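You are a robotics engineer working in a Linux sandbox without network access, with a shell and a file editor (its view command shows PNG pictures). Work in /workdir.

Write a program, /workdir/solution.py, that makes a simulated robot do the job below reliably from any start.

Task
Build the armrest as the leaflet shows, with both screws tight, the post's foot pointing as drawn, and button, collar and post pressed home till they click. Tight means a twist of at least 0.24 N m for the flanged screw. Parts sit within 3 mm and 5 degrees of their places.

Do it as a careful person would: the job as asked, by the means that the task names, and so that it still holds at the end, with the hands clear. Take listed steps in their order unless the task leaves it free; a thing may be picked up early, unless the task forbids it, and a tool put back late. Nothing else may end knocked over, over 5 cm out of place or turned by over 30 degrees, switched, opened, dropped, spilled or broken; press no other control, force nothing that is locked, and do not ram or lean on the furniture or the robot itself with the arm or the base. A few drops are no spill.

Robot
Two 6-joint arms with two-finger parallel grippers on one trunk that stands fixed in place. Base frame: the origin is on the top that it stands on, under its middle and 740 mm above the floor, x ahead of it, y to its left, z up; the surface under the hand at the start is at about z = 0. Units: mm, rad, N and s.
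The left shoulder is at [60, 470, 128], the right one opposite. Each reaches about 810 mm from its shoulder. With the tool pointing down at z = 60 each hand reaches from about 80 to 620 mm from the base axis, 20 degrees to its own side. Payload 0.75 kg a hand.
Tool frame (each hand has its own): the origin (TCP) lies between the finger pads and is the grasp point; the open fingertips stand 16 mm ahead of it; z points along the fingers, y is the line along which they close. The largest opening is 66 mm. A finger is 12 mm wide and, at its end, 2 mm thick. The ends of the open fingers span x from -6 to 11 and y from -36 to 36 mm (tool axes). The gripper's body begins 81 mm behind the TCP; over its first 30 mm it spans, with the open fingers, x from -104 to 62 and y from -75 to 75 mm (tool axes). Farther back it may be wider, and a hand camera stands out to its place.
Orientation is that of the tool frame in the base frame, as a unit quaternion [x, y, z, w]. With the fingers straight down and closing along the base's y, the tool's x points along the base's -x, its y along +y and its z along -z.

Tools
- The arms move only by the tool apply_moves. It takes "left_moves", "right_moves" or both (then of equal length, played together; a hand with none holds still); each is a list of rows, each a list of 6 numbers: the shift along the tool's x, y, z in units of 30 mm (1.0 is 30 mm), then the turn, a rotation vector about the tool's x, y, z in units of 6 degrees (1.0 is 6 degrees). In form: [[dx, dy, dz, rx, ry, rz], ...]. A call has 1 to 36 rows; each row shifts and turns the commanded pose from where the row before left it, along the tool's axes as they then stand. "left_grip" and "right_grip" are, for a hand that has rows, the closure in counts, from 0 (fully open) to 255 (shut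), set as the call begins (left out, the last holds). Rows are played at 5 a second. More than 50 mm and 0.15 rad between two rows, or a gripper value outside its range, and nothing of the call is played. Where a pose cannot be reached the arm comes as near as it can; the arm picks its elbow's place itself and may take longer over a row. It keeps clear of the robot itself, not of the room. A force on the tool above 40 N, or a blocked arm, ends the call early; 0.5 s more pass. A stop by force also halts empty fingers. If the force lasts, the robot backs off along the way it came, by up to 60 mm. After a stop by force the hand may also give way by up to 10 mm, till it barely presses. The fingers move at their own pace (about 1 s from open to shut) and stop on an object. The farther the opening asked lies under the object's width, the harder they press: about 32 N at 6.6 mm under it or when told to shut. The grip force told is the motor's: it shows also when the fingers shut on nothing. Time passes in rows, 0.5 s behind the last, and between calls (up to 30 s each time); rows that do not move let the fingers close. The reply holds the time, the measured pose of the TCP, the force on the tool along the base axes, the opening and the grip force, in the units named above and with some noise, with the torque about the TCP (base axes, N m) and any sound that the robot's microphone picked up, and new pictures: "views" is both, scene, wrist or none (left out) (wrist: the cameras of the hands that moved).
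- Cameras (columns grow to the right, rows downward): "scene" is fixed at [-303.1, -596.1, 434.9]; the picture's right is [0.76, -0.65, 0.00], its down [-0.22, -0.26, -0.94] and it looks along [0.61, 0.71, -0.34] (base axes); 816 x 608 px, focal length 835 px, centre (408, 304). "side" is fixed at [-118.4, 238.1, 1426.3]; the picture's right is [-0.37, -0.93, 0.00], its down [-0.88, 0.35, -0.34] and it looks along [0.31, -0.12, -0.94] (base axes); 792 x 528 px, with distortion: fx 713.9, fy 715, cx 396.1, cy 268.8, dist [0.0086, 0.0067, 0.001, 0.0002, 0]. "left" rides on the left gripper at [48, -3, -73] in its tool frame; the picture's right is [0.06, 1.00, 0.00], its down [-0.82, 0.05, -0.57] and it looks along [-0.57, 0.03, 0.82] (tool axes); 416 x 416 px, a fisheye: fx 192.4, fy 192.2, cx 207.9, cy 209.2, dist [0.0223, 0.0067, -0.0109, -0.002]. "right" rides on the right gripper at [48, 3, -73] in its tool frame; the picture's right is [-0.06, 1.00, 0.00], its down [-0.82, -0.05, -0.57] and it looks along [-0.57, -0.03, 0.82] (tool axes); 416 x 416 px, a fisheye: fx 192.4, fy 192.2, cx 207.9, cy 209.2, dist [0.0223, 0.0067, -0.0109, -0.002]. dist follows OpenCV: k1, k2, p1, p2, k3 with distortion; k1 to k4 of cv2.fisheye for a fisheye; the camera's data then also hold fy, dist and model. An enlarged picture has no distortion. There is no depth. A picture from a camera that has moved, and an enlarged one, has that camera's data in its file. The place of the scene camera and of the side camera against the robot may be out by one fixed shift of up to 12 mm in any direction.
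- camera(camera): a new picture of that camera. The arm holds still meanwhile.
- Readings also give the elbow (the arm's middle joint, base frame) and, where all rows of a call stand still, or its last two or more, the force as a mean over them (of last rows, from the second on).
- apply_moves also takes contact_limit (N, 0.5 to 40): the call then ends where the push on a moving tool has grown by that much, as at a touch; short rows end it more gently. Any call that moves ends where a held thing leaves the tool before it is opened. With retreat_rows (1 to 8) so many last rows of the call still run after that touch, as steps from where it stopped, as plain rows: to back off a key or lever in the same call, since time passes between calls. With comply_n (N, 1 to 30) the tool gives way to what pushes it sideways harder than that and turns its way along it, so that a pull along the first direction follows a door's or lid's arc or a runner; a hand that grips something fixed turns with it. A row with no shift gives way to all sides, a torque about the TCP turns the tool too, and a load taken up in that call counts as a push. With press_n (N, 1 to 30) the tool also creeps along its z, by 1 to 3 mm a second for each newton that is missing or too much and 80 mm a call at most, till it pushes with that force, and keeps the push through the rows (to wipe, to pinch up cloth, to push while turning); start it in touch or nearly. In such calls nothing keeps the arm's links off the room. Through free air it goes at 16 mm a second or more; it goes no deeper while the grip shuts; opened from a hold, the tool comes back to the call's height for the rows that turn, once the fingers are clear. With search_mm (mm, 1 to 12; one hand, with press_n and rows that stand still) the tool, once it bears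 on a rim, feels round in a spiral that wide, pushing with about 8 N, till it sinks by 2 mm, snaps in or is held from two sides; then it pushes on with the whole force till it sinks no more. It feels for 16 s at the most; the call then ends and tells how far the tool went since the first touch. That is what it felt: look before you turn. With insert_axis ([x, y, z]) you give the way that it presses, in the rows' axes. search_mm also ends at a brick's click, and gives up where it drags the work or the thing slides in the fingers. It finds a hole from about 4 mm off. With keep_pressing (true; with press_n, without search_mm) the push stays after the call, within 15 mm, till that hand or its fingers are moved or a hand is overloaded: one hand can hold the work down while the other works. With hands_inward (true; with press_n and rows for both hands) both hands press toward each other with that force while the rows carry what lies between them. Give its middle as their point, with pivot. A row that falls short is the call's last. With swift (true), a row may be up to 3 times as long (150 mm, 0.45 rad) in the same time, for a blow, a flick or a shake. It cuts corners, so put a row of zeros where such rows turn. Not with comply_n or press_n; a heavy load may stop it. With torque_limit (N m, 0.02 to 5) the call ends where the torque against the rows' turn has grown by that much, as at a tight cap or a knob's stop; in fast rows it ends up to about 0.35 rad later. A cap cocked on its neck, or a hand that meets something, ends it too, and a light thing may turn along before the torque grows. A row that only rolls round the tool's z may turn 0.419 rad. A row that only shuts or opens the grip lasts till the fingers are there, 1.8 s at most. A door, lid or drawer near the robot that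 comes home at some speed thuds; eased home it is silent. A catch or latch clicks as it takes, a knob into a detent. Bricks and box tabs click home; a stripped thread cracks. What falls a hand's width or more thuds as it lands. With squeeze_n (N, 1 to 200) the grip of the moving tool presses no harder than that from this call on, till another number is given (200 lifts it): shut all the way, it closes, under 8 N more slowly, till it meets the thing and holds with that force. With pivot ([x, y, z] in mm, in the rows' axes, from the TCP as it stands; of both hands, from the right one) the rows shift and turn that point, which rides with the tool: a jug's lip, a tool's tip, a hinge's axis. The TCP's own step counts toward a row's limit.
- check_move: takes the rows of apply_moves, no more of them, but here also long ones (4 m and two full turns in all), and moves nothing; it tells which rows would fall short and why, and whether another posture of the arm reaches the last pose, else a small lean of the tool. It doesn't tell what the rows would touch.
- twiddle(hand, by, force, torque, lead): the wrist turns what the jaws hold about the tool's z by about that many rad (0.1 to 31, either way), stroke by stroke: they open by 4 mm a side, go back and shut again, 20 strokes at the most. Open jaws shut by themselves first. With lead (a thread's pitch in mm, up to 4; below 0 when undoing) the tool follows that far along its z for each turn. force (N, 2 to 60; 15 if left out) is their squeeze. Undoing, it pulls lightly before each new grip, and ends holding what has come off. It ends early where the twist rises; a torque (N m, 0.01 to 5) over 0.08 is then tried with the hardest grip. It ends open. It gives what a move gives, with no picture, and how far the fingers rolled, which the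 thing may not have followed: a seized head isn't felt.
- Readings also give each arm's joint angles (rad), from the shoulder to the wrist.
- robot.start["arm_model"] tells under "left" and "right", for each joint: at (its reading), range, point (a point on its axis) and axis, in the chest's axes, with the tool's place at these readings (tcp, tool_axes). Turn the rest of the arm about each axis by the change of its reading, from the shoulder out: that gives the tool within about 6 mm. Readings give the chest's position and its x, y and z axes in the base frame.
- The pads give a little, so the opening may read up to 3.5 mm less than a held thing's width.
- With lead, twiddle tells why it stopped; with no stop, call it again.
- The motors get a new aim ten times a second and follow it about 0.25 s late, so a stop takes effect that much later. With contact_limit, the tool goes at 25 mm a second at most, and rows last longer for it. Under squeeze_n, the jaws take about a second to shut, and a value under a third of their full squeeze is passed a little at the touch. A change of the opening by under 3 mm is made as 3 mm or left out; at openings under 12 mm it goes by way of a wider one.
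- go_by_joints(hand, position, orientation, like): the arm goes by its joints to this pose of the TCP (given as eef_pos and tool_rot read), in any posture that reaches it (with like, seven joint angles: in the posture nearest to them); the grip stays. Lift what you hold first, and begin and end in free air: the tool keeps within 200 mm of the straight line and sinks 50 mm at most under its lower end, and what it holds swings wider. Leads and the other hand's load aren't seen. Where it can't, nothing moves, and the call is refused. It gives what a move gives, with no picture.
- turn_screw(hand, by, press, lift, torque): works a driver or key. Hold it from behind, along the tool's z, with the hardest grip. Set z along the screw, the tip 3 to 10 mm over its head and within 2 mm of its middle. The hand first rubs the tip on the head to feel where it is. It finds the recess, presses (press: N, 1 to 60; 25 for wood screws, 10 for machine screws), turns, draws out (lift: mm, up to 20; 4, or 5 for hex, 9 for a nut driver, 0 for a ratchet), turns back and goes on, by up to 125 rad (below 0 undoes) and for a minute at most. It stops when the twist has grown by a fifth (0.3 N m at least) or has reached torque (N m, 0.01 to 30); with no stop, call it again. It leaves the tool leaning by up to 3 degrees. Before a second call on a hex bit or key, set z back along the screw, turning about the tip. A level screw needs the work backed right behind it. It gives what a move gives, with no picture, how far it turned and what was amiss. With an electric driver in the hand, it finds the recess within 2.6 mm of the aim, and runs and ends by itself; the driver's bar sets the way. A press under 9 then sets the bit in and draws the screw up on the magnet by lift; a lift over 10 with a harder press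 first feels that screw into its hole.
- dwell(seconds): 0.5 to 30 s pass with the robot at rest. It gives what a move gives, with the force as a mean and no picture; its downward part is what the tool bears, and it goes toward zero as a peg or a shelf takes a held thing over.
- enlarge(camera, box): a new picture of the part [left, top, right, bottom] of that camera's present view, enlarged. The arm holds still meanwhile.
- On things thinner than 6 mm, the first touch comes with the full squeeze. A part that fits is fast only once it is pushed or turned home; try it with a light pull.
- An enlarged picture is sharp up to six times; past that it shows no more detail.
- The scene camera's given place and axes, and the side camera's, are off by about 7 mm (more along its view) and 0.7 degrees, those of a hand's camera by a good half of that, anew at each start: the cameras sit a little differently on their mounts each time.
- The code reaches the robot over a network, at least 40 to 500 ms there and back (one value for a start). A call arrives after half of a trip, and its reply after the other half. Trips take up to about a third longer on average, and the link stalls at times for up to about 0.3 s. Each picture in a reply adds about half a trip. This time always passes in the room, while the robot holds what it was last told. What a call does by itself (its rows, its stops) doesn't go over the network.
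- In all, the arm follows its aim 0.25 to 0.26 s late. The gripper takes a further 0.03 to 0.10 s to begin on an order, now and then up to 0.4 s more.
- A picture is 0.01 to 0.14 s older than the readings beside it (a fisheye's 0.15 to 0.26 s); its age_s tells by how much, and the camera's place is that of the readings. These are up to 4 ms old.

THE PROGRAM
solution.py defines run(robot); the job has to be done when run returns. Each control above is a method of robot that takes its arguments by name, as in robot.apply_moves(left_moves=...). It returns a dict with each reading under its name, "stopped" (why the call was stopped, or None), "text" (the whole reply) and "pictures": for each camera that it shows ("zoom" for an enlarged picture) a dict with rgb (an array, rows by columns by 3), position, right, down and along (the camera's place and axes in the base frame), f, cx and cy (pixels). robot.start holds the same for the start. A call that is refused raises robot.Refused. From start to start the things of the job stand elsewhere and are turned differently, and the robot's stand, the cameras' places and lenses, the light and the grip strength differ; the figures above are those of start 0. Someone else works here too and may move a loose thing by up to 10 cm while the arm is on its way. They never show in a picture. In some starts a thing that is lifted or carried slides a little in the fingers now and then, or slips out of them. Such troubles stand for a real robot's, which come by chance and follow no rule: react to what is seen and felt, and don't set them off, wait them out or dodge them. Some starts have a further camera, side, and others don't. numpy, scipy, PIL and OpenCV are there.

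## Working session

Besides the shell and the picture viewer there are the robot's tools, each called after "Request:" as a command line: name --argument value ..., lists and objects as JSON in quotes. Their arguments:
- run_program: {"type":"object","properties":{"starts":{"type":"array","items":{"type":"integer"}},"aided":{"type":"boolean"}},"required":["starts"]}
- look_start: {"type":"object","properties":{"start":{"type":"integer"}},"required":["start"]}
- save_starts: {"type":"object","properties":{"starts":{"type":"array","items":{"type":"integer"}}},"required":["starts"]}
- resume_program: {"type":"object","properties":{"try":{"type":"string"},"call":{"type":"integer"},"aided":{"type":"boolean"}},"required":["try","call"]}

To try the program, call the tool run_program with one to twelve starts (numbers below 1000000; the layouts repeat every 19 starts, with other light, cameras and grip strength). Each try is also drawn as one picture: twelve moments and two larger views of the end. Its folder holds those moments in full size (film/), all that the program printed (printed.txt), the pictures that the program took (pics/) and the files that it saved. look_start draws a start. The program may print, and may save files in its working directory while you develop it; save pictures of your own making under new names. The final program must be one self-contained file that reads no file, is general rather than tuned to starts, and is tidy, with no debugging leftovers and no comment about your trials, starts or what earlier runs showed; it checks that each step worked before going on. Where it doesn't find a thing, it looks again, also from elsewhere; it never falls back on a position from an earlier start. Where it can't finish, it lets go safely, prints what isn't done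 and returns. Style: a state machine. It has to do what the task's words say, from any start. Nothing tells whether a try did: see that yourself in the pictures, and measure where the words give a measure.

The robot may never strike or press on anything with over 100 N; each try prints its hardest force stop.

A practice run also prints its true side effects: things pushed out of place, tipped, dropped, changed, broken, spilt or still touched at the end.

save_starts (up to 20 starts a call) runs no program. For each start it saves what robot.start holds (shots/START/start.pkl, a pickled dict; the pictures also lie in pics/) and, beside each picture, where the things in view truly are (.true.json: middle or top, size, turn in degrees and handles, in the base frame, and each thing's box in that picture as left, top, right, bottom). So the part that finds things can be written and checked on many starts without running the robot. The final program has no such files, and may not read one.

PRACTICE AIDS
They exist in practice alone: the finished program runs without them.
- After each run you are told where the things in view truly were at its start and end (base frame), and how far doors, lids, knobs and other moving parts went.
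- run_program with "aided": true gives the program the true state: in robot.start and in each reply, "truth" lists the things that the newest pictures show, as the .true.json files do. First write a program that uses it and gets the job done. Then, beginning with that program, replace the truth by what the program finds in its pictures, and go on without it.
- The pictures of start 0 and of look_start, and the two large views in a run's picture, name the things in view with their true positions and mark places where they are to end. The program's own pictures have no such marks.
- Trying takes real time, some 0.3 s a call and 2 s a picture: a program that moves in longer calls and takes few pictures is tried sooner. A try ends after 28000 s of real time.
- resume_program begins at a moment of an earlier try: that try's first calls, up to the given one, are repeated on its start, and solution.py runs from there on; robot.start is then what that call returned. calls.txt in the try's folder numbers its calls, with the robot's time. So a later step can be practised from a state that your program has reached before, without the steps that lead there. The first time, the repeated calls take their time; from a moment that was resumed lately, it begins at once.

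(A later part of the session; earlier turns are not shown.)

```bash
cd /workdir; cat dev/m_screw.py dev/m_find.py
```

```text
from m_work import *


# ---------------------------------------------------------------------------
# The screws: run down with the fingers, tightened with the screwdriver
# ---------------------------------------------------------------------------
class Screwer(Fitter):
    NOSE = vec(0, 0, TIP[2])        # where the axis of the wrist's roll passes between the fingertips
    STROKE = 0.85                   # how far the wrist rolls to either side; the tower allows no more
    SQUEEZE = 24                    # with this grip the handle slips at about 0.5 N m, and spares the thread
    TIGHT = 0.45                    # read twice running, or well passed once, this shows that twist despite friction

    def run_down(self, screw):
        """Turns a screw by its head, stroke by stroke, till it sinks no more."""
        side = np.sign(apply(inv(self.pad.T), screw.middle)[1])
        hand = self.hands[int(side < 0)]
        axes = self.pad.T[:3, :3] @ about(EZ, -90 * side) @ DOWN

        def grasp():
            return pose(apply(screw.T, (0, 0, 13)) + TIP[2] * EZ, axes)

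        above = Planner(self, hand).joints(shifted(grasp(), 22 * EZ))
        if above is None:
            raise Trouble("the screw is out of reach")
        self.travel(hand, above, 32)
        self.look(hand, (screw.middle, 120), (screw.middle, 22))
        heights, start = [], screw.T[2, 3]
        for _ in range(6):
            self.refit(hand, screw, 2.0)
            hand.move(hand.over(grasp(), self.NOSE, 5), 6, opening=18)
            hand.settle(grasp(), self.NOSE, 0.5, (0.8, 0.8, 3), height=4, within=2)
            hand.lower(apply(grasp(), self.NOSE)[2] - 1, self.NOSE, 4)
            self.strokes(hand, heights)
            screw.T[2, 3] = max(self.SEATED, start - (heights[0] - heights[-1] if heights else 0))
            hand.pause(opening=32)
            hand.move(shifted(grasp(), 22 * EZ), 6, free=False)
            hand.take_aim()
            hand.pause()
            hand.picture(screw.middle, 22)
            if self.bottomed(heights):
                break
        self.refit(hand, screw, 2.0)

    def bottomed(self, heights):
        """Whether the fingertips' heights on the flange show that turning gains nothing more."""
        def gain(strokes):
            return heights[-strokes - 1] - heights[-1] if len(heights) > strokes else math.inf

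        return gain(10) < 0.6 or (gain(3) < 0.3 and heights[0] - heights[-1] > 5.0)

    def strokes(self, hand, heights):
        """A few strokes with the fingertips resting on the flange, lifting them for the way back."""
        first, last = hand.aim[5] - self.STROKE, hand.aim[5] + self.STROKE
        centre, roll = apply(hand.T, self.NOSE), np.eye(6)[5]
        try:
            for _ in range(9):
                up, down = hand.aim.copy(), hand.aim.copy()
                up[1] = hand.aim_for(hand.sunk(-4, TIP), -1)[1]
                down[1], down[5] = hand.aim_for(hand.sunk(10, TIP), 1)[1], first
                hand.send([hand.aim, up, up + (first - up[5]) * roll, down, down], opening=18, free=False)
                heights.append(apply(hand.chain.forward(hand.q), self.NOSE)[2])
                if self.bottomed(heights) or np.linalg.norm((apply(hand.T, self.NOSE) - centre)[:2]) > 2.2:
                    return
                hand.send([down, down + (last - first) * roll], opening=0, free=False)
                self.note("stroke", hand, heights[-1], apply(hand.T, self.NOSE) - centre, hand.force, hand.torque[2], hand.opening)
        except Stopped:
            hand.pause(opening=18)

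    def stand_driver(self, hand, tip, turn, near=None):
        """Joint angles that stand the held screwdriver on a point, turned by `turn`, and how far it then leans.

        The wrist lies on its side, so that its pitch joint does most of the turning."""
        chain, middle = hand.chain, heading(tip - hand.chain.shoulder)
        low, high = (chain.limits + np.outer((0.015, 0.1, 0, 0.1, 0.1, 0.1), (1, -1))).T
        low[2] = chain.crank + 0.2 + max(0, -hand.calibration.x[2])
        front = hand.hold[2, :3] * (1, 1, 0)

        def errors(q):
            driver = hand.calibration.forward(q) @ hand.hold
            twist = heading(turn_onto(driver[:3, 2], EZ) @ driver[:3, :3] @ front)
            return np.r_[(driver[:3, 3] - tip) / 0.1, driver[:2, 2] / 0.035, wrapped(math.radians(twist - middle - turn)) / 0.005,
                         (q[3] - math.pi / 2) / (0.01 + 0.2 * math.tanh(1.5 * q[4] ** 2))]

        near = vec(math.radians(middle), 0.4, 1.4, math.pi / 2, turn / 45, math.pi / 2) if near is None else near
        q = optimize.least_squares(errors, np.clip(near, low + 1e-4, high - 1e-4), bounds=(low, high), ftol=1e-4, max_nfev=40).x
        driver = hand.calibration.forward(q) @ hand.hold
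        return q, angle(driver[:3, 2], EZ) + 10 * np.linalg.norm(driver[:3, 3] - tip)

    def swing(self, hand, tip, turns):
        """Joint angles and leans of the screwdriver along these turns."""
        found = [(None, 0)]
        for turn in turns:
            found.append(self.stand_driver(hand, tip, turn, found[-1][0]))
        return zip(*found[1:])

    def best_turns(self, hand, tip):
        """The turns of a clockwise swing that reaches the cross's next slot, with as little lean as can be."""
        turns, room = np.arange(85, -66, -5), Planner(self, hand).room
        leans = [lean + 99 * (room.clearance(np.r_[placed_balls(hand.calibration.forward(q), hand_balls(34)), arm_balls(hand, q)]) < 2)
                 for q, lean in zip(*self.swing(hand, tip, turns))]
        options = [(max(leans[first:first + count]) + 0.03 * abs(turns[first] - 55) + extra, first, count)
                   for count, extra in ((22, 0), (21, 4)) for first in range(len(turns) - count + 1)]
        cost, first, count = min(options)
        self.note("turns", hand, turns[first], turns[first + count - 1], cost)
        if cost > 25:
            raise Trouble("the screwdriver cannot be turned on this screw")
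        return turns[first:first + count]

    def tighten(self, hand, screw):
        """Turns a screw with the held screwdriver, swing by swing, till it meets the full twist."""
        def head(height):
            return apply(screw.T, (0, 0, 16 + height))

        def start(height):
            q, lean = self.stand_driver(hand, head(height), turns[0])
            if lean > 22:
                raise Trouble("the screwdriver has shifted too far in the fingers")
            return q

        turns = self.best_turns(hand, head(0))
        self.travel(hand, start(25))
        hand.pause(opening=0, squeeze_n=self.SQUEEZE)
        self.look(hand, (head(40), 120), (head(14), 30))
        self.sight_tip(hand, screw)
        for _ in range(32):
            hand.glide([hand.sunk(-7, hand.hold[:3, 3], start(0))], 8)
            hand.pause()
            hand.picture(head(4), 22)
            self.sight_tip(hand, screw)
            hand.settle(hand.calibration.forward(start(0)), hand.hold[:3, 3], 0.8, 2.5, height=5, within=2.5)
            hand.lower(head(-8)[2], hand.hold[:3, 3])
            self.feel_depth(hand, head(-1.5)[2], 6)
            tight, way_back = self.turn(hand, next(self.swing(hand, head(-1.5), turns)))
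            hand.rise(head(4)[2], hand.hold[:3, 3])
            hand.glide([hand.sunk(-11, hand.hold[:3, 3], q) for q in way_back], 26)
            if tight:
                hand.glide([start(25)], 8, opening=0, squeeze_n=200)
                return
            screw.T[2, 3] = max(self.SEATED, screw.T[2, 3] - 0.25)
        raise Trouble("the screw does not get tight")

    def sight_tip(self, hand, screw):
        if not self.still_holds(hand):
            raise Trouble("the screwdriver slipped out of the fingers")
        self.refit(hand, screw)
        if not self.measure_hold(hand):
            raise Trouble("the screwdriver's tip is not to be seen")
        if angle(hand.hold[:3, 2], hand.source.grasp.tool[2, :3]) > 9:
            raise Trouble("the screwdriver has swung in the fingers")

    def turn(self, hand, path):
        """One swing with the bit pressed into the recess, or as much of it as it takes to meet the full twist.

        Tells whether that happened, and the way back."""
        point, ways, press, last = hand.hold[:3, 3], [np.zeros(6)], 10.0, 0.0
        for a, b in zip(path, path[1:]):
            ways.append(np.clip(ways[-1] + 5 * (b - a) / hand.band(b)[1], -1, 1))
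        for rows in np.array_split(np.arange(len(path)), 7):
            hand.send([hand.bearing(path[k], ways[k], point, press) for k in rows], free=False)
            self.note("turn", hand, rows[-1], apply(hand.T, point), hand.force, hand.torque, hand.opening)
            if hand.torque[2] > self.TIGHT + 0.2 * (last < self.TIGHT):
                return True, path[rows[-1]::-1]
            press, last = np.clip(press + 0.5 * (10 - hand.force[2]), 2, 18), hand.torque[2]
        return False, path[::-1]
from m_cell import *


# ---------------------------------------------------------------------------
# Finding things by their colours and outlines
# ---------------------------------------------------------------------------
def tints(view):
    """Per pixel, on a log scale: red against blue, green against both, and brightness."""
    red, green, blue = np.log(view.smooth + 8).transpose(2, 0, 1)
    return np.dstack([red - blue, green - (red + blue) / 2, (red + green + blue) / 3])


def level_grid(xs, ys, height):
    return np.stack(np.meshgrid(xs, ys, [height], indexing="ij"), -1)[:, :, 0].astype(float)


def find_jig(view, shape):
    """The jig as one picture shows it, found by the blue pad in its cradle."""
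    grid = level_grid(np.arange(100, 600, 4), np.arange(-350, 400, 4), PAD_TOP - 3)
    pixels = view.project(grid)
    tint, shown = sample(tints(view), pixels), view.shows(pixels)
    if shown.sum() < 500:
        return Fit(np.eye(4))
    bench = np.percentile(tint[shown], 60, axis=0)
    warm, bright = tint[..., 0] - bench[0], tint[..., 2] - bench[2]
    votes = np.float32(shown * (1.0 * (warm < -0.62) * (bright > -0.7) - 0.5 * (warm > -0.2)))
    offsets, best = level_grid(np.arange(-140, 141, 4), np.arange(-140, 141, 4), 0), (0.0, None)
    for yaw in range(-30, 31, 3):
        inside = np.all(np.abs(offsets @ about(EZ, yaw)) < (43, 118, 1), -1)
        score = cv2.filter2D(votes, -1, np.float32(inside / inside.sum()), borderType=cv2.BORDER_CONSTANT)
        if score.max() > best[0]:
            best = (score.max(), pose(grid.reshape(-1, 3)[score.argmax()] * (1, 1, 0), about(EZ, yaw)))
    if best[0] < 0.2:
        return Fit(np.eye(4))
    fits = []
    for turn in (-4, 0, 4):
        start = best[1] @ pose(R=about(EZ, turn))
        start = search_shape(view, shape, start, 20, turns=range(-4, 5, 2))[1]
        fits.append(fit_shape([view], shape, start, spread(15, 2), reach=(6, 4, 3, 2)))
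    return max(fits, key=lambda fit: fit.share - 0.3 * fit.rms)


def ramp(values, low, high):
    return np.clip((values - low) / (high - low), 0, 1).astype(np.float32)


class Sight:
    """A hand's picture at half size, sorted by colour against the bench round about."""

    def __init__(self, view):
        self.view, self.eye = view, view.T[:3, 3]
        self.rays = view.rays(np.stack(np.meshgrid(np.arange(0, view.width, 2), np.arange(0, view.height, 2)), -1))
        self.valid = view.valid[::2, ::2] > 0
        self.floor = self.eye + self.rays * (self.eye[2] / np.maximum(-self.rays[..., 2:], 1e-3))
        self.depth = np.full(self.valid.shape, np.inf)      # how far off the nearest known thing is
        self.claimed = np.zeros_like(self.valid)            # where a known part's colour is to be expected
        self.maps = {}

    def sort(self, low, high):
        """Works out the colours, given the corners of the bench."""
        self.within = np.all((self.floor[..., :2] > low) & (self.floor[..., :2] < high), -1)
        tint, bench = tints(self.view)[::2, ::2], self.valid & self.within & np.isinf(self.depth)
        bench = bench if bench.sum() > 200 else np.ones_like(bench)
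        usual = np.percentile(tint[bench], 60, axis=0)
        plain = np.float32(bench & np.all(np.abs(tint - usual) < (0.17, 0.06, 0.45), -1))[..., None]
        blurred = cv2.GaussianBlur(np.dstack([tint * plain, plain]), (0, 0), 14)
        warm, green, bright = (tint - (blurred[..., :3] + 0.02 * usual) / (blurred[..., 3:] + 0.02)).transpose(2, 0, 1)
        grey = ramp(-warm, 0.08, 0.19) * ramp(warm + 0.1 * bright, -0.72, -0.58) * ramp(-green, -0.2, -0.12)
        dark = np.maximum(ramp(-bright, 0.7, 0.95) * ramp(-warm, -0.3, -0.15), grey * ramp(-bright, 0.15, 0.4))
        self.maps = {"grey": grey, "dark": np.maximum(dark, 0.4 * grey), "black": np.maximum(dark, 0.7 * grey),
                     "pale": grey * ramp(bright, -0.65, -0.35), "white": grey * ramp(bright, 0.0, 0.2),
                     "orange": ramp(warm, 0.32, 0.48) * ramp(-green, -0.19, -0.13),
                     "yellow": ramp(warm, 0.05, 0.2) * ramp(green, 0.11, 0.19)}
        self.maps["bench"] = 1 - np.max([grey, dark, ramp(np.abs(warm), 0.35, 0.5), ramp(np.abs(green), 0.11, 0.19)], 0)

    def distances(self, shape, T, grow=0.0):
        """How far off the shape is at each pixel."""
        eye, rays = apply(inv(T), self.eye), self.rays @ T[:3, :3]
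        middle, radius = shape.ball()
        near = rays @ (middle - eye) > math.sqrt(max((middle - eye) @ (middle - eye) - (radius + grow) ** 2, 0))
        near |= np.linalg.norm(middle - eye) < radius + grow
        found = np.full(near.shape, np.inf)
        found[near] = shape.entry(eye, rays[near], grow)
        return found

    def explain(self, shape, T, claim=None):
        """Takes in a known thing; its colour counts for nothing else, or only that of `claim`."""
        self.depth = np.minimum(self.depth, self.distances(shape, T, -1.0))
        self.claimed |= np.isfinite(self.distances(claim or shape, T, 3.0))

    def patches(self):
        """The middles and areas of the patches on the bench that nothing known explains."""
        far = np.linalg.norm(self.floor - self.eye, axis=2)
        strange = (1 - self.maps["bench"]) * (self.valid & self.within & ~self.claimed & (far < 560))
        labels, count = ndimage.label(strange > 0.3, np.ones((3, 3)))
        found = []
        for k in range(1, count + 1):
            chosen = labels == k
            area = (strange[chosen] * (2 * far[chosen] / self.view.f) ** 2).sum()
            middle = np.average(self.floor[chosen], 0, strange[chosen])
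            found.append((middle + (self.eye - middle) * 10 / self.eye[2], area))
        return [(middle, area) for middle, area in found if area > 30]

    def read(self, colour, points):
        """How much of a colour there is at each point, and how much that reading counts."""
        pixels = self.view.project(points)
        col, row = np.clip(np.rint(pixels / 2), 0, len(self.valid) - 1).astype(int).T
        far = np.linalg.norm(points - self.eye, axis=1)
        weight = self.view.shows(pixels, 0) * (far < self.depth[row, col] + 6) * np.minimum(1, (350 / far) ** 2)
        return self.maps[colour][row, col], weight * np.where(self.claimed[row, col], 0.15, 1)

    def overlap(self, kind, T):
        """Pixels of the part's colour that it covers, pixels that it covers, and pixels of its colour beside it."""
        colour = np.max([self.maps[name] for name in kind.marks], 0) * (self.valid & ~self.claimed)
        distances = self.distances(kind.shape, T)
        covered = np.isfinite(distances) & (distances < self.depth + 6) & self.valid & ~self.claimed
        beside = np.isfinite(self.distances(kind.shape, T, 9)) & ~covered
        return vec(colour[covered].sum(), covered.sum(), colour[beside].sum())


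def agreement(sights, kind, T):
    """How well a thing's outline and the patch of its colour agree, from 0 to 1."""
    hit, covered, beside = sum(sight.overlap(kind, T) for sight in sights)
    return hit / (covered + beside + 5)


def likeness(sights, marks, axes, origins):
    """How well a thing's marks have their colours, for one set of axes at many places."""
    total, count = 0.0, 0
    for colour, points in marks.items():
        spots = (origins[:, None] + points @ axes.T).reshape(-1, 3)
        value, weight = np.array([sight.read(colour, spots) for sight in sights]).transpose(1, 0, 2)
        total += (((value * weight).sum(0) + 0.04) / (weight.sum(0) + 0.1)).reshape(len(origins), -1).sum(1)
        count += len(points)
    return total / count


def propose(sights, kind, rest, places, yaws):
    """The likeliest poses of a thing that rests in this way on one of these places."""
    colour, points = next(iter(kind.marks.items()))
    anchor, few = points[0], {name: marks[1::3] for name, marks in kind.marks.items()}
    places = places + apply(rest, anchor)[2] * EZ
    places = places[np.argsort(-likeness(sights, {colour: np.zeros((1, 3))}, np.eye(3), places))[:1500]]
    found = []
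    for yaw in [0] if kind.round and abs(rest[2, 2]) > 0.99 else yaws:
        R = about(EZ, yaw) @ rest[:3, :3]
        origins = places - R @ anchor
        origins = origins[np.argsort(-likeness(sights, few, R, origins))[:150]]
        scores = likeness(sights, kind.marks, R, origins)
        top = origins[scores.argmax()]
        alike = (scores > scores.max() - 0.02) & (np.linalg.norm((origins - top) * (1, 1, 50), axis=1) < 0.3 * kind.radius + 3)
        found.append((scores.max(), pose(origins[alike].mean(0), R)))
    kept = []
    for score, T in sorted(found, key=lambda option: -option[0]):
        if score > 0.35 and all(apart(T @ twin, other)[1] > 18 for other in kept for twin in kind.twins[:1 if kind.round else 4]):
            kept.append(T)
    return kept[:6]


def scored(sights, kind, fit):
    """The fit with its score, up to 2: the share of its edges that were found, and how its colour agrees."""
    fit.score = fit.share * min(1, fit.count / 40) + agreement(sights, kind, fit.T)
    return fit


def recognise(sights, kind, places, screens, yaws=range(0, 360, 10)):
    """For each way that a thing can rest, the pose that suits the pictures best, with its score."""
    views, fits = [sight.view for sight in sights], []
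    prior = spread((8, 8, 2 * kind.lean - 1.5), (kind.lean, kind.lean, 10))
    for rest in kind.rests:
        options = [(agreement(sights, kind, T), T) for T in propose(sights, kind, rest, places, yaws)]
        options = [T for value, T in sorted(options, key=lambda option: -option[0])[:3] if value > 0.2]
        tried = [fit_shape(views, kind.shape, T, prior, screens, (9, 6, 4, 2.5)) for T in options]
        fits.append(max((scored(sights, kind, fit) for fit in tried), key=lambda fit: fit.score, default=Fit(rest)))
    return fits


def footings(shape, T, middle, half, step):
    """Places round a point where a small part could rest: on the bench, or on top of a fixed shape."""
    span = np.arange(-half, half + 1, step)
    grid = level_grid(middle[0] + span, middle[1] + span, 0)
    eye = middle + 1e5 * EZ
    rays = (grid.reshape(-1, 3) - eye) @ T[:3, :3]
    tops = np.maximum(eye[2] * (1 - shape.entry(apply(inv(T), eye), rays, 0)), 0).round().reshape(grid.shape[:2])
    size = int(20 / step) | 1
    return np.concatenate([grid[ndimage.maximum_filter(tops == top, size)] + top * EZ for top in np.unique(tops)])
```

```bash
cd /workdir; cat dev/m_hand.py
```

```text
from m_kin import *
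from m_shapes import *


# ---------------------------------------------------------------------------
# One arm: where its tool truly is, and moving it there against the joints' friction
# ---------------------------------------------------------------------------
class Trouble(Exception):
    """A step did not work."""


class Stopped(Trouble):
    """The robot ended a move early."""


class Calibration:
    """Maps joint readings to the tool's true pose, learnt from sightings of the jig.

    Unknowns: joint offsets, sag of three joints, shift and turn of the base, twist of the tool."""
    PRIOR = np.r_[np.radians([1, 1.5, 1.5, 3, 3, 4]), np.radians([0.4, 0.4, 0.8]), 15, 15, 3, math.radians(1),
                  1.5, 1, 1, np.radians([0.5, 0.5, 1])]
    UNEXPLAINED = np.diag(np.r_[0.5, 0.5, 0.5, np.radians([0.15, 0.15, 0.15])] ** 2)

    def __init__(self, chain):
        self.chain = chain
        self.x = np.zeros(len(self.PRIOR))
        self.cov = np.diag(self.PRIOR ** 2)
        self.sightings = []
        self.rest = (np.zeros(6), np.zeros(6))      # joints and unexplained twist of the last sighting

    def loads(self, q):
        """Rough weight moments on shoulder, elbow and wrist pitch, each up to about 1."""
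        fore = math.sin(q[1] + q[2])
        hand = math.cos(q[1] + q[2]) * math.cos(q[3]) * math.sin(q[4]) + fore * math.cos(q[4])
        pitch = math.cos(q[1] + q[2]) * math.sin(q[4]) + fore * math.cos(q[3]) * math.cos(q[4])
        loads = np.zeros((6, 3))
        loads[1, 0] = 0.55 * math.sin(q[1] + self.chain.crank) + 0.35 * fore + 0.1 * hand
        loads[2, 1] = 0.8 * fore + 0.2 * hand
        loads[4, 2] = pitch
        return loads

    def bend(self, q):
        return self.x[:6] + self.loads(q) @ self.x[6:9]

    def ends(self):
        return pose(self.x[9:12], rot_z(self.x[12])), pose(self.x[13:16], rot(self.x[16:19]))

    def modelled(self, q):
        base, tool = self.ends()
        return base @ self.chain.forward(q + self.bend(q)) @ tool

    def leftover(self, q):
        return self.rest[1] * math.exp(-np.linalg.norm(q - self.rest[0]) / 0.6)

    def forward(self, q):
        return nudged(self.modelled(q), self.leftover(q))

    def inverse(self, T, near, margin=0.02):
        base, tool = self.ends()
        q = near
        for _ in range(3):
            bent = self.chain.inverse(inv(base) @ nudged(T, -self.leftover(q)) @ inv(tool), near + self.bend(near), -0.12)
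            if bent is None:
                return None
            q = bent - self.bend(q)
        return q if self.chain.allows(q, margin) else None

    def slopes(self, q):
        T, J = self.modelled(q), self.chain.jacobian(q + self.bend(q))
        tool = np.kron(np.eye(2), T[:3, :3])
        return np.c_[J, J @ self.loads(q), np.eye(6)[:, :3], np.r_[cross(EZ, T[:3, 3]), EZ], tool]

    def doubt(self, q):
        """Covariance of the tool's pose."""
        A = self.slopes(q)
        return A @ self.cov @ A.T + 2 * self.UNEXPLAINED

    def learn(self, q, T, cov):
        """Takes in that the tool was seen at T with these readings."""
        self.sightings = [s for s in self.sightings if np.abs(s[0] - q).max() > 0.04][-50:] + [(q.copy(), T, cov)]
        for _ in range(3):
            H = np.diag(self.PRIOR ** -2.0)
            g = -H @ self.x
            for joints, seen, noise in self.sightings:
                A, r = self.slopes(joints), gap(seen, self.modelled(joints))
                W = np.linalg.inv(noise + self.UNEXPLAINED)
                W = W / max(1, math.sqrt(r @ W @ r) / 4) if len(self.sightings) > 3 else W
                H, g = H + A.T @ W @ A, g + A.T @ W @ r
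            self.x = self.x + np.linalg.solve(H, g)
        self.cov = np.linalg.inv(H)
        self.rest = (q.copy(), self.UNEXPLAINED @ np.linalg.solve(self.UNEXPLAINED + cov, gap(T, self.modelled(q))))


class Hand:
    FRICTION = vec(1.5, 2, 2, 3, 5, 3.5) * 1e-3       # how far an aim leads a sliding joint
    DRAG = vec(0, 26, 5, 0, 0, 0) * 1e-3              # how much farther under its full weight
    SAG = vec(0, 34, 4, 0, 0, 0) * 1e-3               # how far that weight pulls it off its aim
    JERK = vec(1.3, 2.5, 3, 3.5, 3.5, 3) * 1e-3       # how unevenly a joint breaks loose
    STIFFNESS = vec(100, 340, 380, 65, 90, 15) * 1e3  # N mm per rad
    OPEN = 66.0

    def __init__(self, cell, side):
        self.cell, self.side = cell, side
        start = cell.robot.start
        self.chain = Chain(start["arm_model"][side], vec(*start["chest position"]).round())
        self.calibration = Calibration(self.chain)
        self.read(start)
        self.aim = self.q.copy()            # the commanded joint angles
        self.adrift = True                  # whether the robot's own aim may differ from them
        self.bias = np.zeros(6)             # what has been learnt beyond SAG
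        self.roughness = np.ones(6)         # and as a factor on the friction
        self.mount = inv(self.chain.forward(self.q)) @ View(start["pictures"][side]).told
        self.told_mount = self.mount.copy()
        self.views = []                     # pictures taken since the last move
        self.held = None                    # the thing in the fingers
        self.hold = None                    # its pose in the tool's frame
        self.felt = False                   # whether a touch has told its height in the fingers
        self.source = None                  # the stance in which it was taken

    # -- readings ----------------------------------------------------------
    def read(self, reply):
        self.readings = list(reply[self.side + "_joint angles"])
        q = np.array(self.readings)[Chain.JOINTS] * self.chain.signs
        told = pose(reply[self.side + "_eef_pos"], Rotation.from_quat(reply[self.side + "_tool_rot"]).as_matrix())
        J, weights = self.chain.jacobian(q), vec(0.15, 0.15, 0.15, 1e-3, 1e-3, 1e-3) ** -2
        H = (J.T * weights) @ J + np.eye(6) / 6e-4 ** 2
        self.q = q + np.linalg.solve(H, (J.T * weights) @ gap(told, self.chain.forward(q)))
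        self.opening = reply[self.side + "_gripper_width"]
        self.squeeze = reply[self.side + "_gripper_force"]
        self.force = vec(*reply.get(self.side + "_mean force", reply[self.side + "_force"]))
        self.torque = vec(*reply[self.side + "_wrist_torque"])

    @property
    def T(self):
        return self.calibration.forward(self.q)

    @property
    def touching(self):
        return self.force[2] > 7

    def joints_for(self, T, near=None, margin=0.02):
        return self.calibration.inverse(T, self.q if near is None else near, margin)

    def balls(self, opening):
        """Balls that fill the gripper and its load, in the tool's frame."""
        balls = hand_balls(int(round(opening)))
        if self.held:
            points = apply(self.hold, self.held.kind.points)
            balls = np.r_[balls, np.c_[points, np.ones(len(points))]]
        return balls

    # -- moving ------------------------------------------------------------
    def closure(self, opening):
        return int(np.clip(round(255 * (1 - opening / self.OPEN)), 0, 255))

    def band(self, q):
        """Middle and half width of the range of aims, less the readings, in which the joints stay put."""
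        weight = self.calibration.loads(q).sum(1)
        return self.bias - self.SAG * weight, self.roughness * (self.FRICTION + self.DRAG * np.abs(weight))

    def aim_for(self, q, way):
        """The aim that brings the joints to rest at q, coming from below (way 1) or from above (way -1)."""
        lead, friction = self.band(q)
        return q + lead + way * friction

    def way(self):
        """Where in their bands the joints stand: -1 and 1 are the edges."""
        lead, friction = self.band(self.q)
        return (self.aim - self.q - lead) / friction

    def send(self, aims, opening=None, free=True, **options):
        """Commands these joint angles, a row each. `free` says that the tool touches nothing."""
        if opening is not None:
            options[self.side + "_grip"] = self.closure(opening)
        before, aims = self.q, self.bridged(aims)
        self.views = []
        for first in range(0, len(aims), 36):
            poses = [self.chain.forward(aim) for aim in [self.aim] + aims[first:first + 36]]
            steps = [inv(a) @ b for a, b in zip(poses, poses[1:])]
            rows = [np.r_[step[:3, 3] / 30, np.degrees(rotvec(step[:3, :3])) / 6].round(7).tolist() for step in steps]
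            reply = self.cell.call("apply_moves", **{self.side + "_moves": rows}, **options)
            self.aim = aims[first + len(rows) - 1].copy()
            short = any("out of reach" in key for key in reply)
            if reply["stopped"] or short:
                self.aim, self.adrift = self.q.copy(), True
                if short:
                    self.take_aim()
                raise Stopped(f"the {self.side} hand was stopped: {reply['stopped'] or 'out of reach'}")
        if free and not self.touching:
            last = aims[-1] - aims[-4] if len(aims) > 3 else self.q - before
            sliding = (np.abs(self.q - before) > 3e-3) & (np.abs(last) > 1e-3)
            way = self.way()
            expected = np.where(sliding, np.sign(last), np.clip(way, -1, 1))
            self.bias += (0.65 if len(aims) > 5 else 0.45) * (way - expected) * self.band(self.q)[1]
            self.roughness = np.clip(self.roughness + 0.1 * np.clip((way - expected) * expected, -1, 1), 0.6, 1.7)

    def take_aim(self):
        """Rows are relative, so after a stop the robot is told once where to stand."""
        if self.adrift:
            aim, T = self.q.copy(), self.chain.forward(self.q)
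            self.cell.call("go_by_joints", hand=self.side, position=T[:3, 3].tolist(), like=self.readings,
                           orientation=Rotation.from_matrix(T[:3, :3]).as_quat().tolist())
            self.aim, self.adrift, self.views = aim, False, []

    def glide(self, path, pace=40.0, **options):
        """Runs through joint angles at `pace` mm a row at the most, easing in and out."""
        points = [self.q] + list(path)
        steps = [np.zeros(6)] + [b - a for a, b in zip(points, points[1:])]
        poses = [self.chain.forward(q) for q in points]
        lengths = [0.0]
        for a, b, step in zip(poses, poses[1:], steps[1:]):
            far, turn = apart(a, b)
            lengths.append(lengths[-1] + max(far / pace, turn / min(7.5, 0.4 * pace), np.abs(step).max() / 0.2, 1e-6))
        count = max(1, math.ceil(lengths[-1] + min(2.0, lengths[-1])))
        speeds = np.minimum(1, 0.36 * np.minimum(np.arange(count) + 1.5, count - np.arange(count)))
        marks = np.cumsum(speeds) / speeds.sum() * lengths[-1]
        aims, way, last = [], np.clip(self.way(), -1, 1), self.q
        for q in np.array([np.interp(marks, lengths, column) for column in np.array(points).T]).T:
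            way = np.clip(way + 5 * (q - last) / self.band(q)[1], -1, 1)
            aims.append(self.aim_for(q, way))
            last = q
        self.send(aims, **options)

    def bridged(self, aims):
        """The aims with rows put in where a step would be too long, or would cut a corner at the straight wrist."""
        out, last = [], self.aim
        for aim in aims:
            step = aim - last
            far, turn = apart(self.chain.forward(last), self.chain.forward(aim))
            count = max(far / 47, turn / (8.2 if np.abs(step[:5]).max() > 1e-9 else 23.6), 1e-6)
            if last[4] * aim[4] < 0.02:
                count = max(count, math.sqrt(abs(step[4]) * np.abs(step[:4]).max() / 0.003))
            out += list(np.linspace(last, aim, math.ceil(count) + 1)[1:])
            last = aim
        return out

    def line(self, T, start=None):
        """Joint angles along the straight way to a pose, or None."""
        q = self.q if start is None else start
        origin = self.calibration.forward(q)
        d = gap(T, origin)
        count = math.ceil(max(np.linalg.norm(d[:3]) / 15, np.linalg.norm(d[3:]) / 0.1, 1e-6))
        path = []
        for k in range(count):
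            following = self.joints_for(nudged(origin, d * (k + 1) / count), q)
            if following is None or np.abs(following - q).max() > 0.6:
                return None
            q = following
            path.append(q)
        return path

    def move(self, T, pace=12.0, **options):
        path = self.line(T)
        if path is None:
            raise Trouble(f"the {self.side} hand cannot move there in a line")
        self.glide(path, pace, **options)

    def back_off(self, distance):
        """Draws the tool back along its fingers, or lifts it where the arm cannot do that."""
        paths = (self.line(self.T @ pose(-share * distance * EZ)) for share in (1, 0.6))
        self.glide(next((path for path in paths if path), [self.sunk(-distance, TIP)]), 10)

    def pause(self, rows=1, **options):
        self.send([self.aim] * rows, free=False, **options)

    def step_joints(self, change, rows=1, **options):
        """A small change of some joints, with their friction taken up first."""
        goal = self.aim_for(self.q + change, np.sign(change))
        goal = np.where(change > 0, np.maximum(goal, self.aim + change / 2), np.minimum(goal, self.aim + change / 2))
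        goal = np.where(change == 0, self.aim, goal)
        self.send([goal - change * k / rows for k in reversed(range(rows))], **options)

    def sunk(self, depth, point, q=None):
        """The joints after the shoulder alone has lowered a point of the tool by this much."""
        q = (self.q if q is None else q).copy()
        height = apply(self.calibration.forward(q), point)[2] - depth
        for _ in range(2):
            where = apply(self.calibration.forward(q), point)
            q[1] += (where[2] - height) / ((where - self.chain.shoulder) @ rot_z(q[0])[:, 0])
        return q

    def over(self, T, point, height):
        """The pose from which the shoulder alone lowers the tool onto T."""
        q = self.joints_for(T)
        if q is None:
            raise Trouble(f"the {self.side} hand cannot reach that far")
        return self.calibration.forward(self.sunk(-height, point, q))

    def settle(self, T, point, across, degrees, height=0.0, within=1.5, tries=8):
        """Edges about till a point of the tool, `height` over its goal, would sink onto the goal."""
        allowed = np.r_[across, across, within, np.radians(np.ones(3) * degrees)]
        for attempt in range(tries + 1):
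            above = apply(self.T, point)[2] - apply(T, point)[2]
            landing = self.calibration.forward(self.sunk(above, point))
            error = gap(T @ pose(point), landing @ pose(point))
            error[2] = max(height - above, 2.5) if self.touching else height - above
            error /= allowed
            worst = max(math.hypot(*error[:2]), *np.abs(error[2:]))
            if worst < 1 or attempt == tries:
                return worst
            J = self.slopes(self.q, point)
            J[[0, 1, 3, 4, 5]] -= np.outer(J[[0, 1, 3, 4, 5], 1], J[2] / J[2, 1])
            J /= allowed[:, None]
            best = (np.inf, None)
            for chosen in (np.flatnonzero([n >> j & 1 for j in range(6)]) for n in range(1, 64)):
                A = J[:, chosen]
                change = np.linalg.solve(A.T @ A + np.eye(len(chosen)) * 100, A.T @ error)
                cost = ((error - A @ change) ** 2).sum() + 0.35 * ((A * self.JERK[chosen]) ** 2).sum()
                if cost < best[0]:
                    best = (cost, chosen, change)
            change = np.zeros(6)
            change[best[1]] = best[2]
            self.step_joints(change, rows=2 if np.abs(change).max() > 0.012 else 1)

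    def lower(self, height, point, force=6.0, tries=6):
        """Sinks a point of the tool to a height, or till the push is `force`; tells how much is left."""
        for _ in range(tries):
            left = apply(self.T, point)[2] - height
            if left < 0.5 or self.force[2] > force:
                break
            change = self.sunk(max(left, 1.5), point) - self.q
            self.step_joints(change, rows=math.ceil(left / 4), free=False)
        return apply(self.T, point)[2] - height

    def rise(self, height, point):
        """Lifts a point of the tool at least to a height."""
        for _ in range(4):
            left = height - apply(self.T, point)[2]
            if left > 0:
                self.step_joints(self.sunk(-left - 2, point) - self.q, rows=math.ceil(left / 8), free=False)

    def slopes(self, q, point):
        """The Jacobian of a point of the tool."""
        J = self.chain.jacobian(q + self.calibration.bend(q))
        J[:3] += cross(J[3:].T, self.calibration.forward(q)[:3, :3] @ point).T
        return J

    def bearing(self, q, way, point, force):
        """The aim for a point of the tool to push down with this force at these joint angles."""
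        way = np.where(np.arange(6) == 1, 1, way)
        return self.aim_for(q, way) - force * self.slopes(q, point)[2] / self.STIFFNESS

    def push(self, point, force):
        """One step toward the reading of a point of the tool that pushes straight down with this force."""
        felt = self.slopes(self.q, np.zeros(3)).T @ np.r_[self.force, 1e3 * self.torque]
        goal = self.aim + 0.55 * (felt - force * self.slopes(self.q, point)[2]) / self.STIFFNESS
        self.send([goal], free=False)

    def rub(self, point, radius):
        """Circles a point of the tool that bears on something, so that it can slip into a mouth."""
        used = vec(1, 0, 0.6, 1, 1, 0)
        inverse = used[:, None] * np.linalg.pinv(self.slopes(self.q, point)[:3] * used, rcond=0.05)
        changes = [inverse @ (radius * math.cos(a), radius * math.sin(a), 0) for a in np.arange(10) * math.pi / 4]
        friction = self.band(self.q)[1]
        aims = [self.aim + change + np.clip(3 * change, -friction, friction) for change in changes]
        self.send(aims + [self.aim], free=False)

    def relax(self):
        self.send([self.aim_for(self.q, 0)], free=False)

    # -- seeing ------------------------------------------------------------
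    def picture(self, point=None, radius=None):
        """A picture of the hand's camera: all that it sees, or a ball round a point."""
        if point is None:
            view = View(self.cell.call("camera", camera=self.side)["pictures"][self.side])
        else:
            wide = self.cell.lens[self.side]
            wide.T = self.T @ self.mount
            far = np.linalg.norm(point - wide.T[:3, 3])
            half = np.clip(wide.f * math.atan2(radius, far), wide.width / 12, wide.width / 3.4)
            middle = np.clip(wide.project(point) + 0.5, half, wide.width - half)
            box = np.r_[middle - half, middle + half].tolist()
            view = View(self.cell.call("enlarge", camera=self.side, box=box)["pictures"]["zoom"])
        self.mask_fingers(view)
        self.views.append(view)
        self.refresh()
        return view

    def refresh(self):
        for view in self.views:
            view.T = self.T @ self.mount

    def mask_fingers(self, view, grow=0.8):
        view.T = self.mount.copy()
        view.unmasked = view.valid.copy()
        mask = np.zeros_like(view.valid)
        corners = np.r_[FINGER_OUTLINE, FINGER_OUTLINE[:1]]
        outline = np.concatenate([np.linspace(a, b, 8) for a, b in zip(corners, corners[1:])])
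        for s in (1, -1):
            pixels = view.project(TIP + (outline + (0, self.opening / 2, 0)) * (1, s, 1))
            cv2.fillPoly(mask, [np.clip(pixels, -2e4, 2e4).round().astype(np.int32)], 1)
        size = 2 * math.ceil(grow * view.f / 90) + 3
        rays = view.rays(np.stack(np.meshgrid(np.arange(view.width), np.arange(view.height)), -1))
        view.valid[(cv2.dilate(mask, np.ones((size, size), np.uint8)) > 0) | (rays[..., 2] < -0.15 * rays[..., 0])] = 0

    def calibrate_mount(self):
        """Finds where the camera sits from how it sees the open fingertips."""
        view = self.picture(apply(self.T, (3, 0, 10)), 52)
        masked, view.valid, view.T = view.valid, view.unmasked, self.told_mount
        fingers, best = finger_shape(self.opening), Fit(np.eye(4))
        for depth in np.arange(-15, 16, 2.5):
            start = search_shape(view, fingers, pose(depth * self.told_mount[:3, 2]), 45, blur=2.5)[1]
            fit = fit_shape([view], fingers, pose(start[:3, 3]), spread(6, 0.3), reach=(10, 6, 3, 2), centre=np.eye(4))
            best = max(best, fit, key=lambda f: f.share - 0.2 * f.rms)
        view.valid, view._edge_maps = masked, {}
        if best.share > 0.92:
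            self.mount = inv(best.T) @ self.told_mount
        self.views.remove(view)
        return best
```

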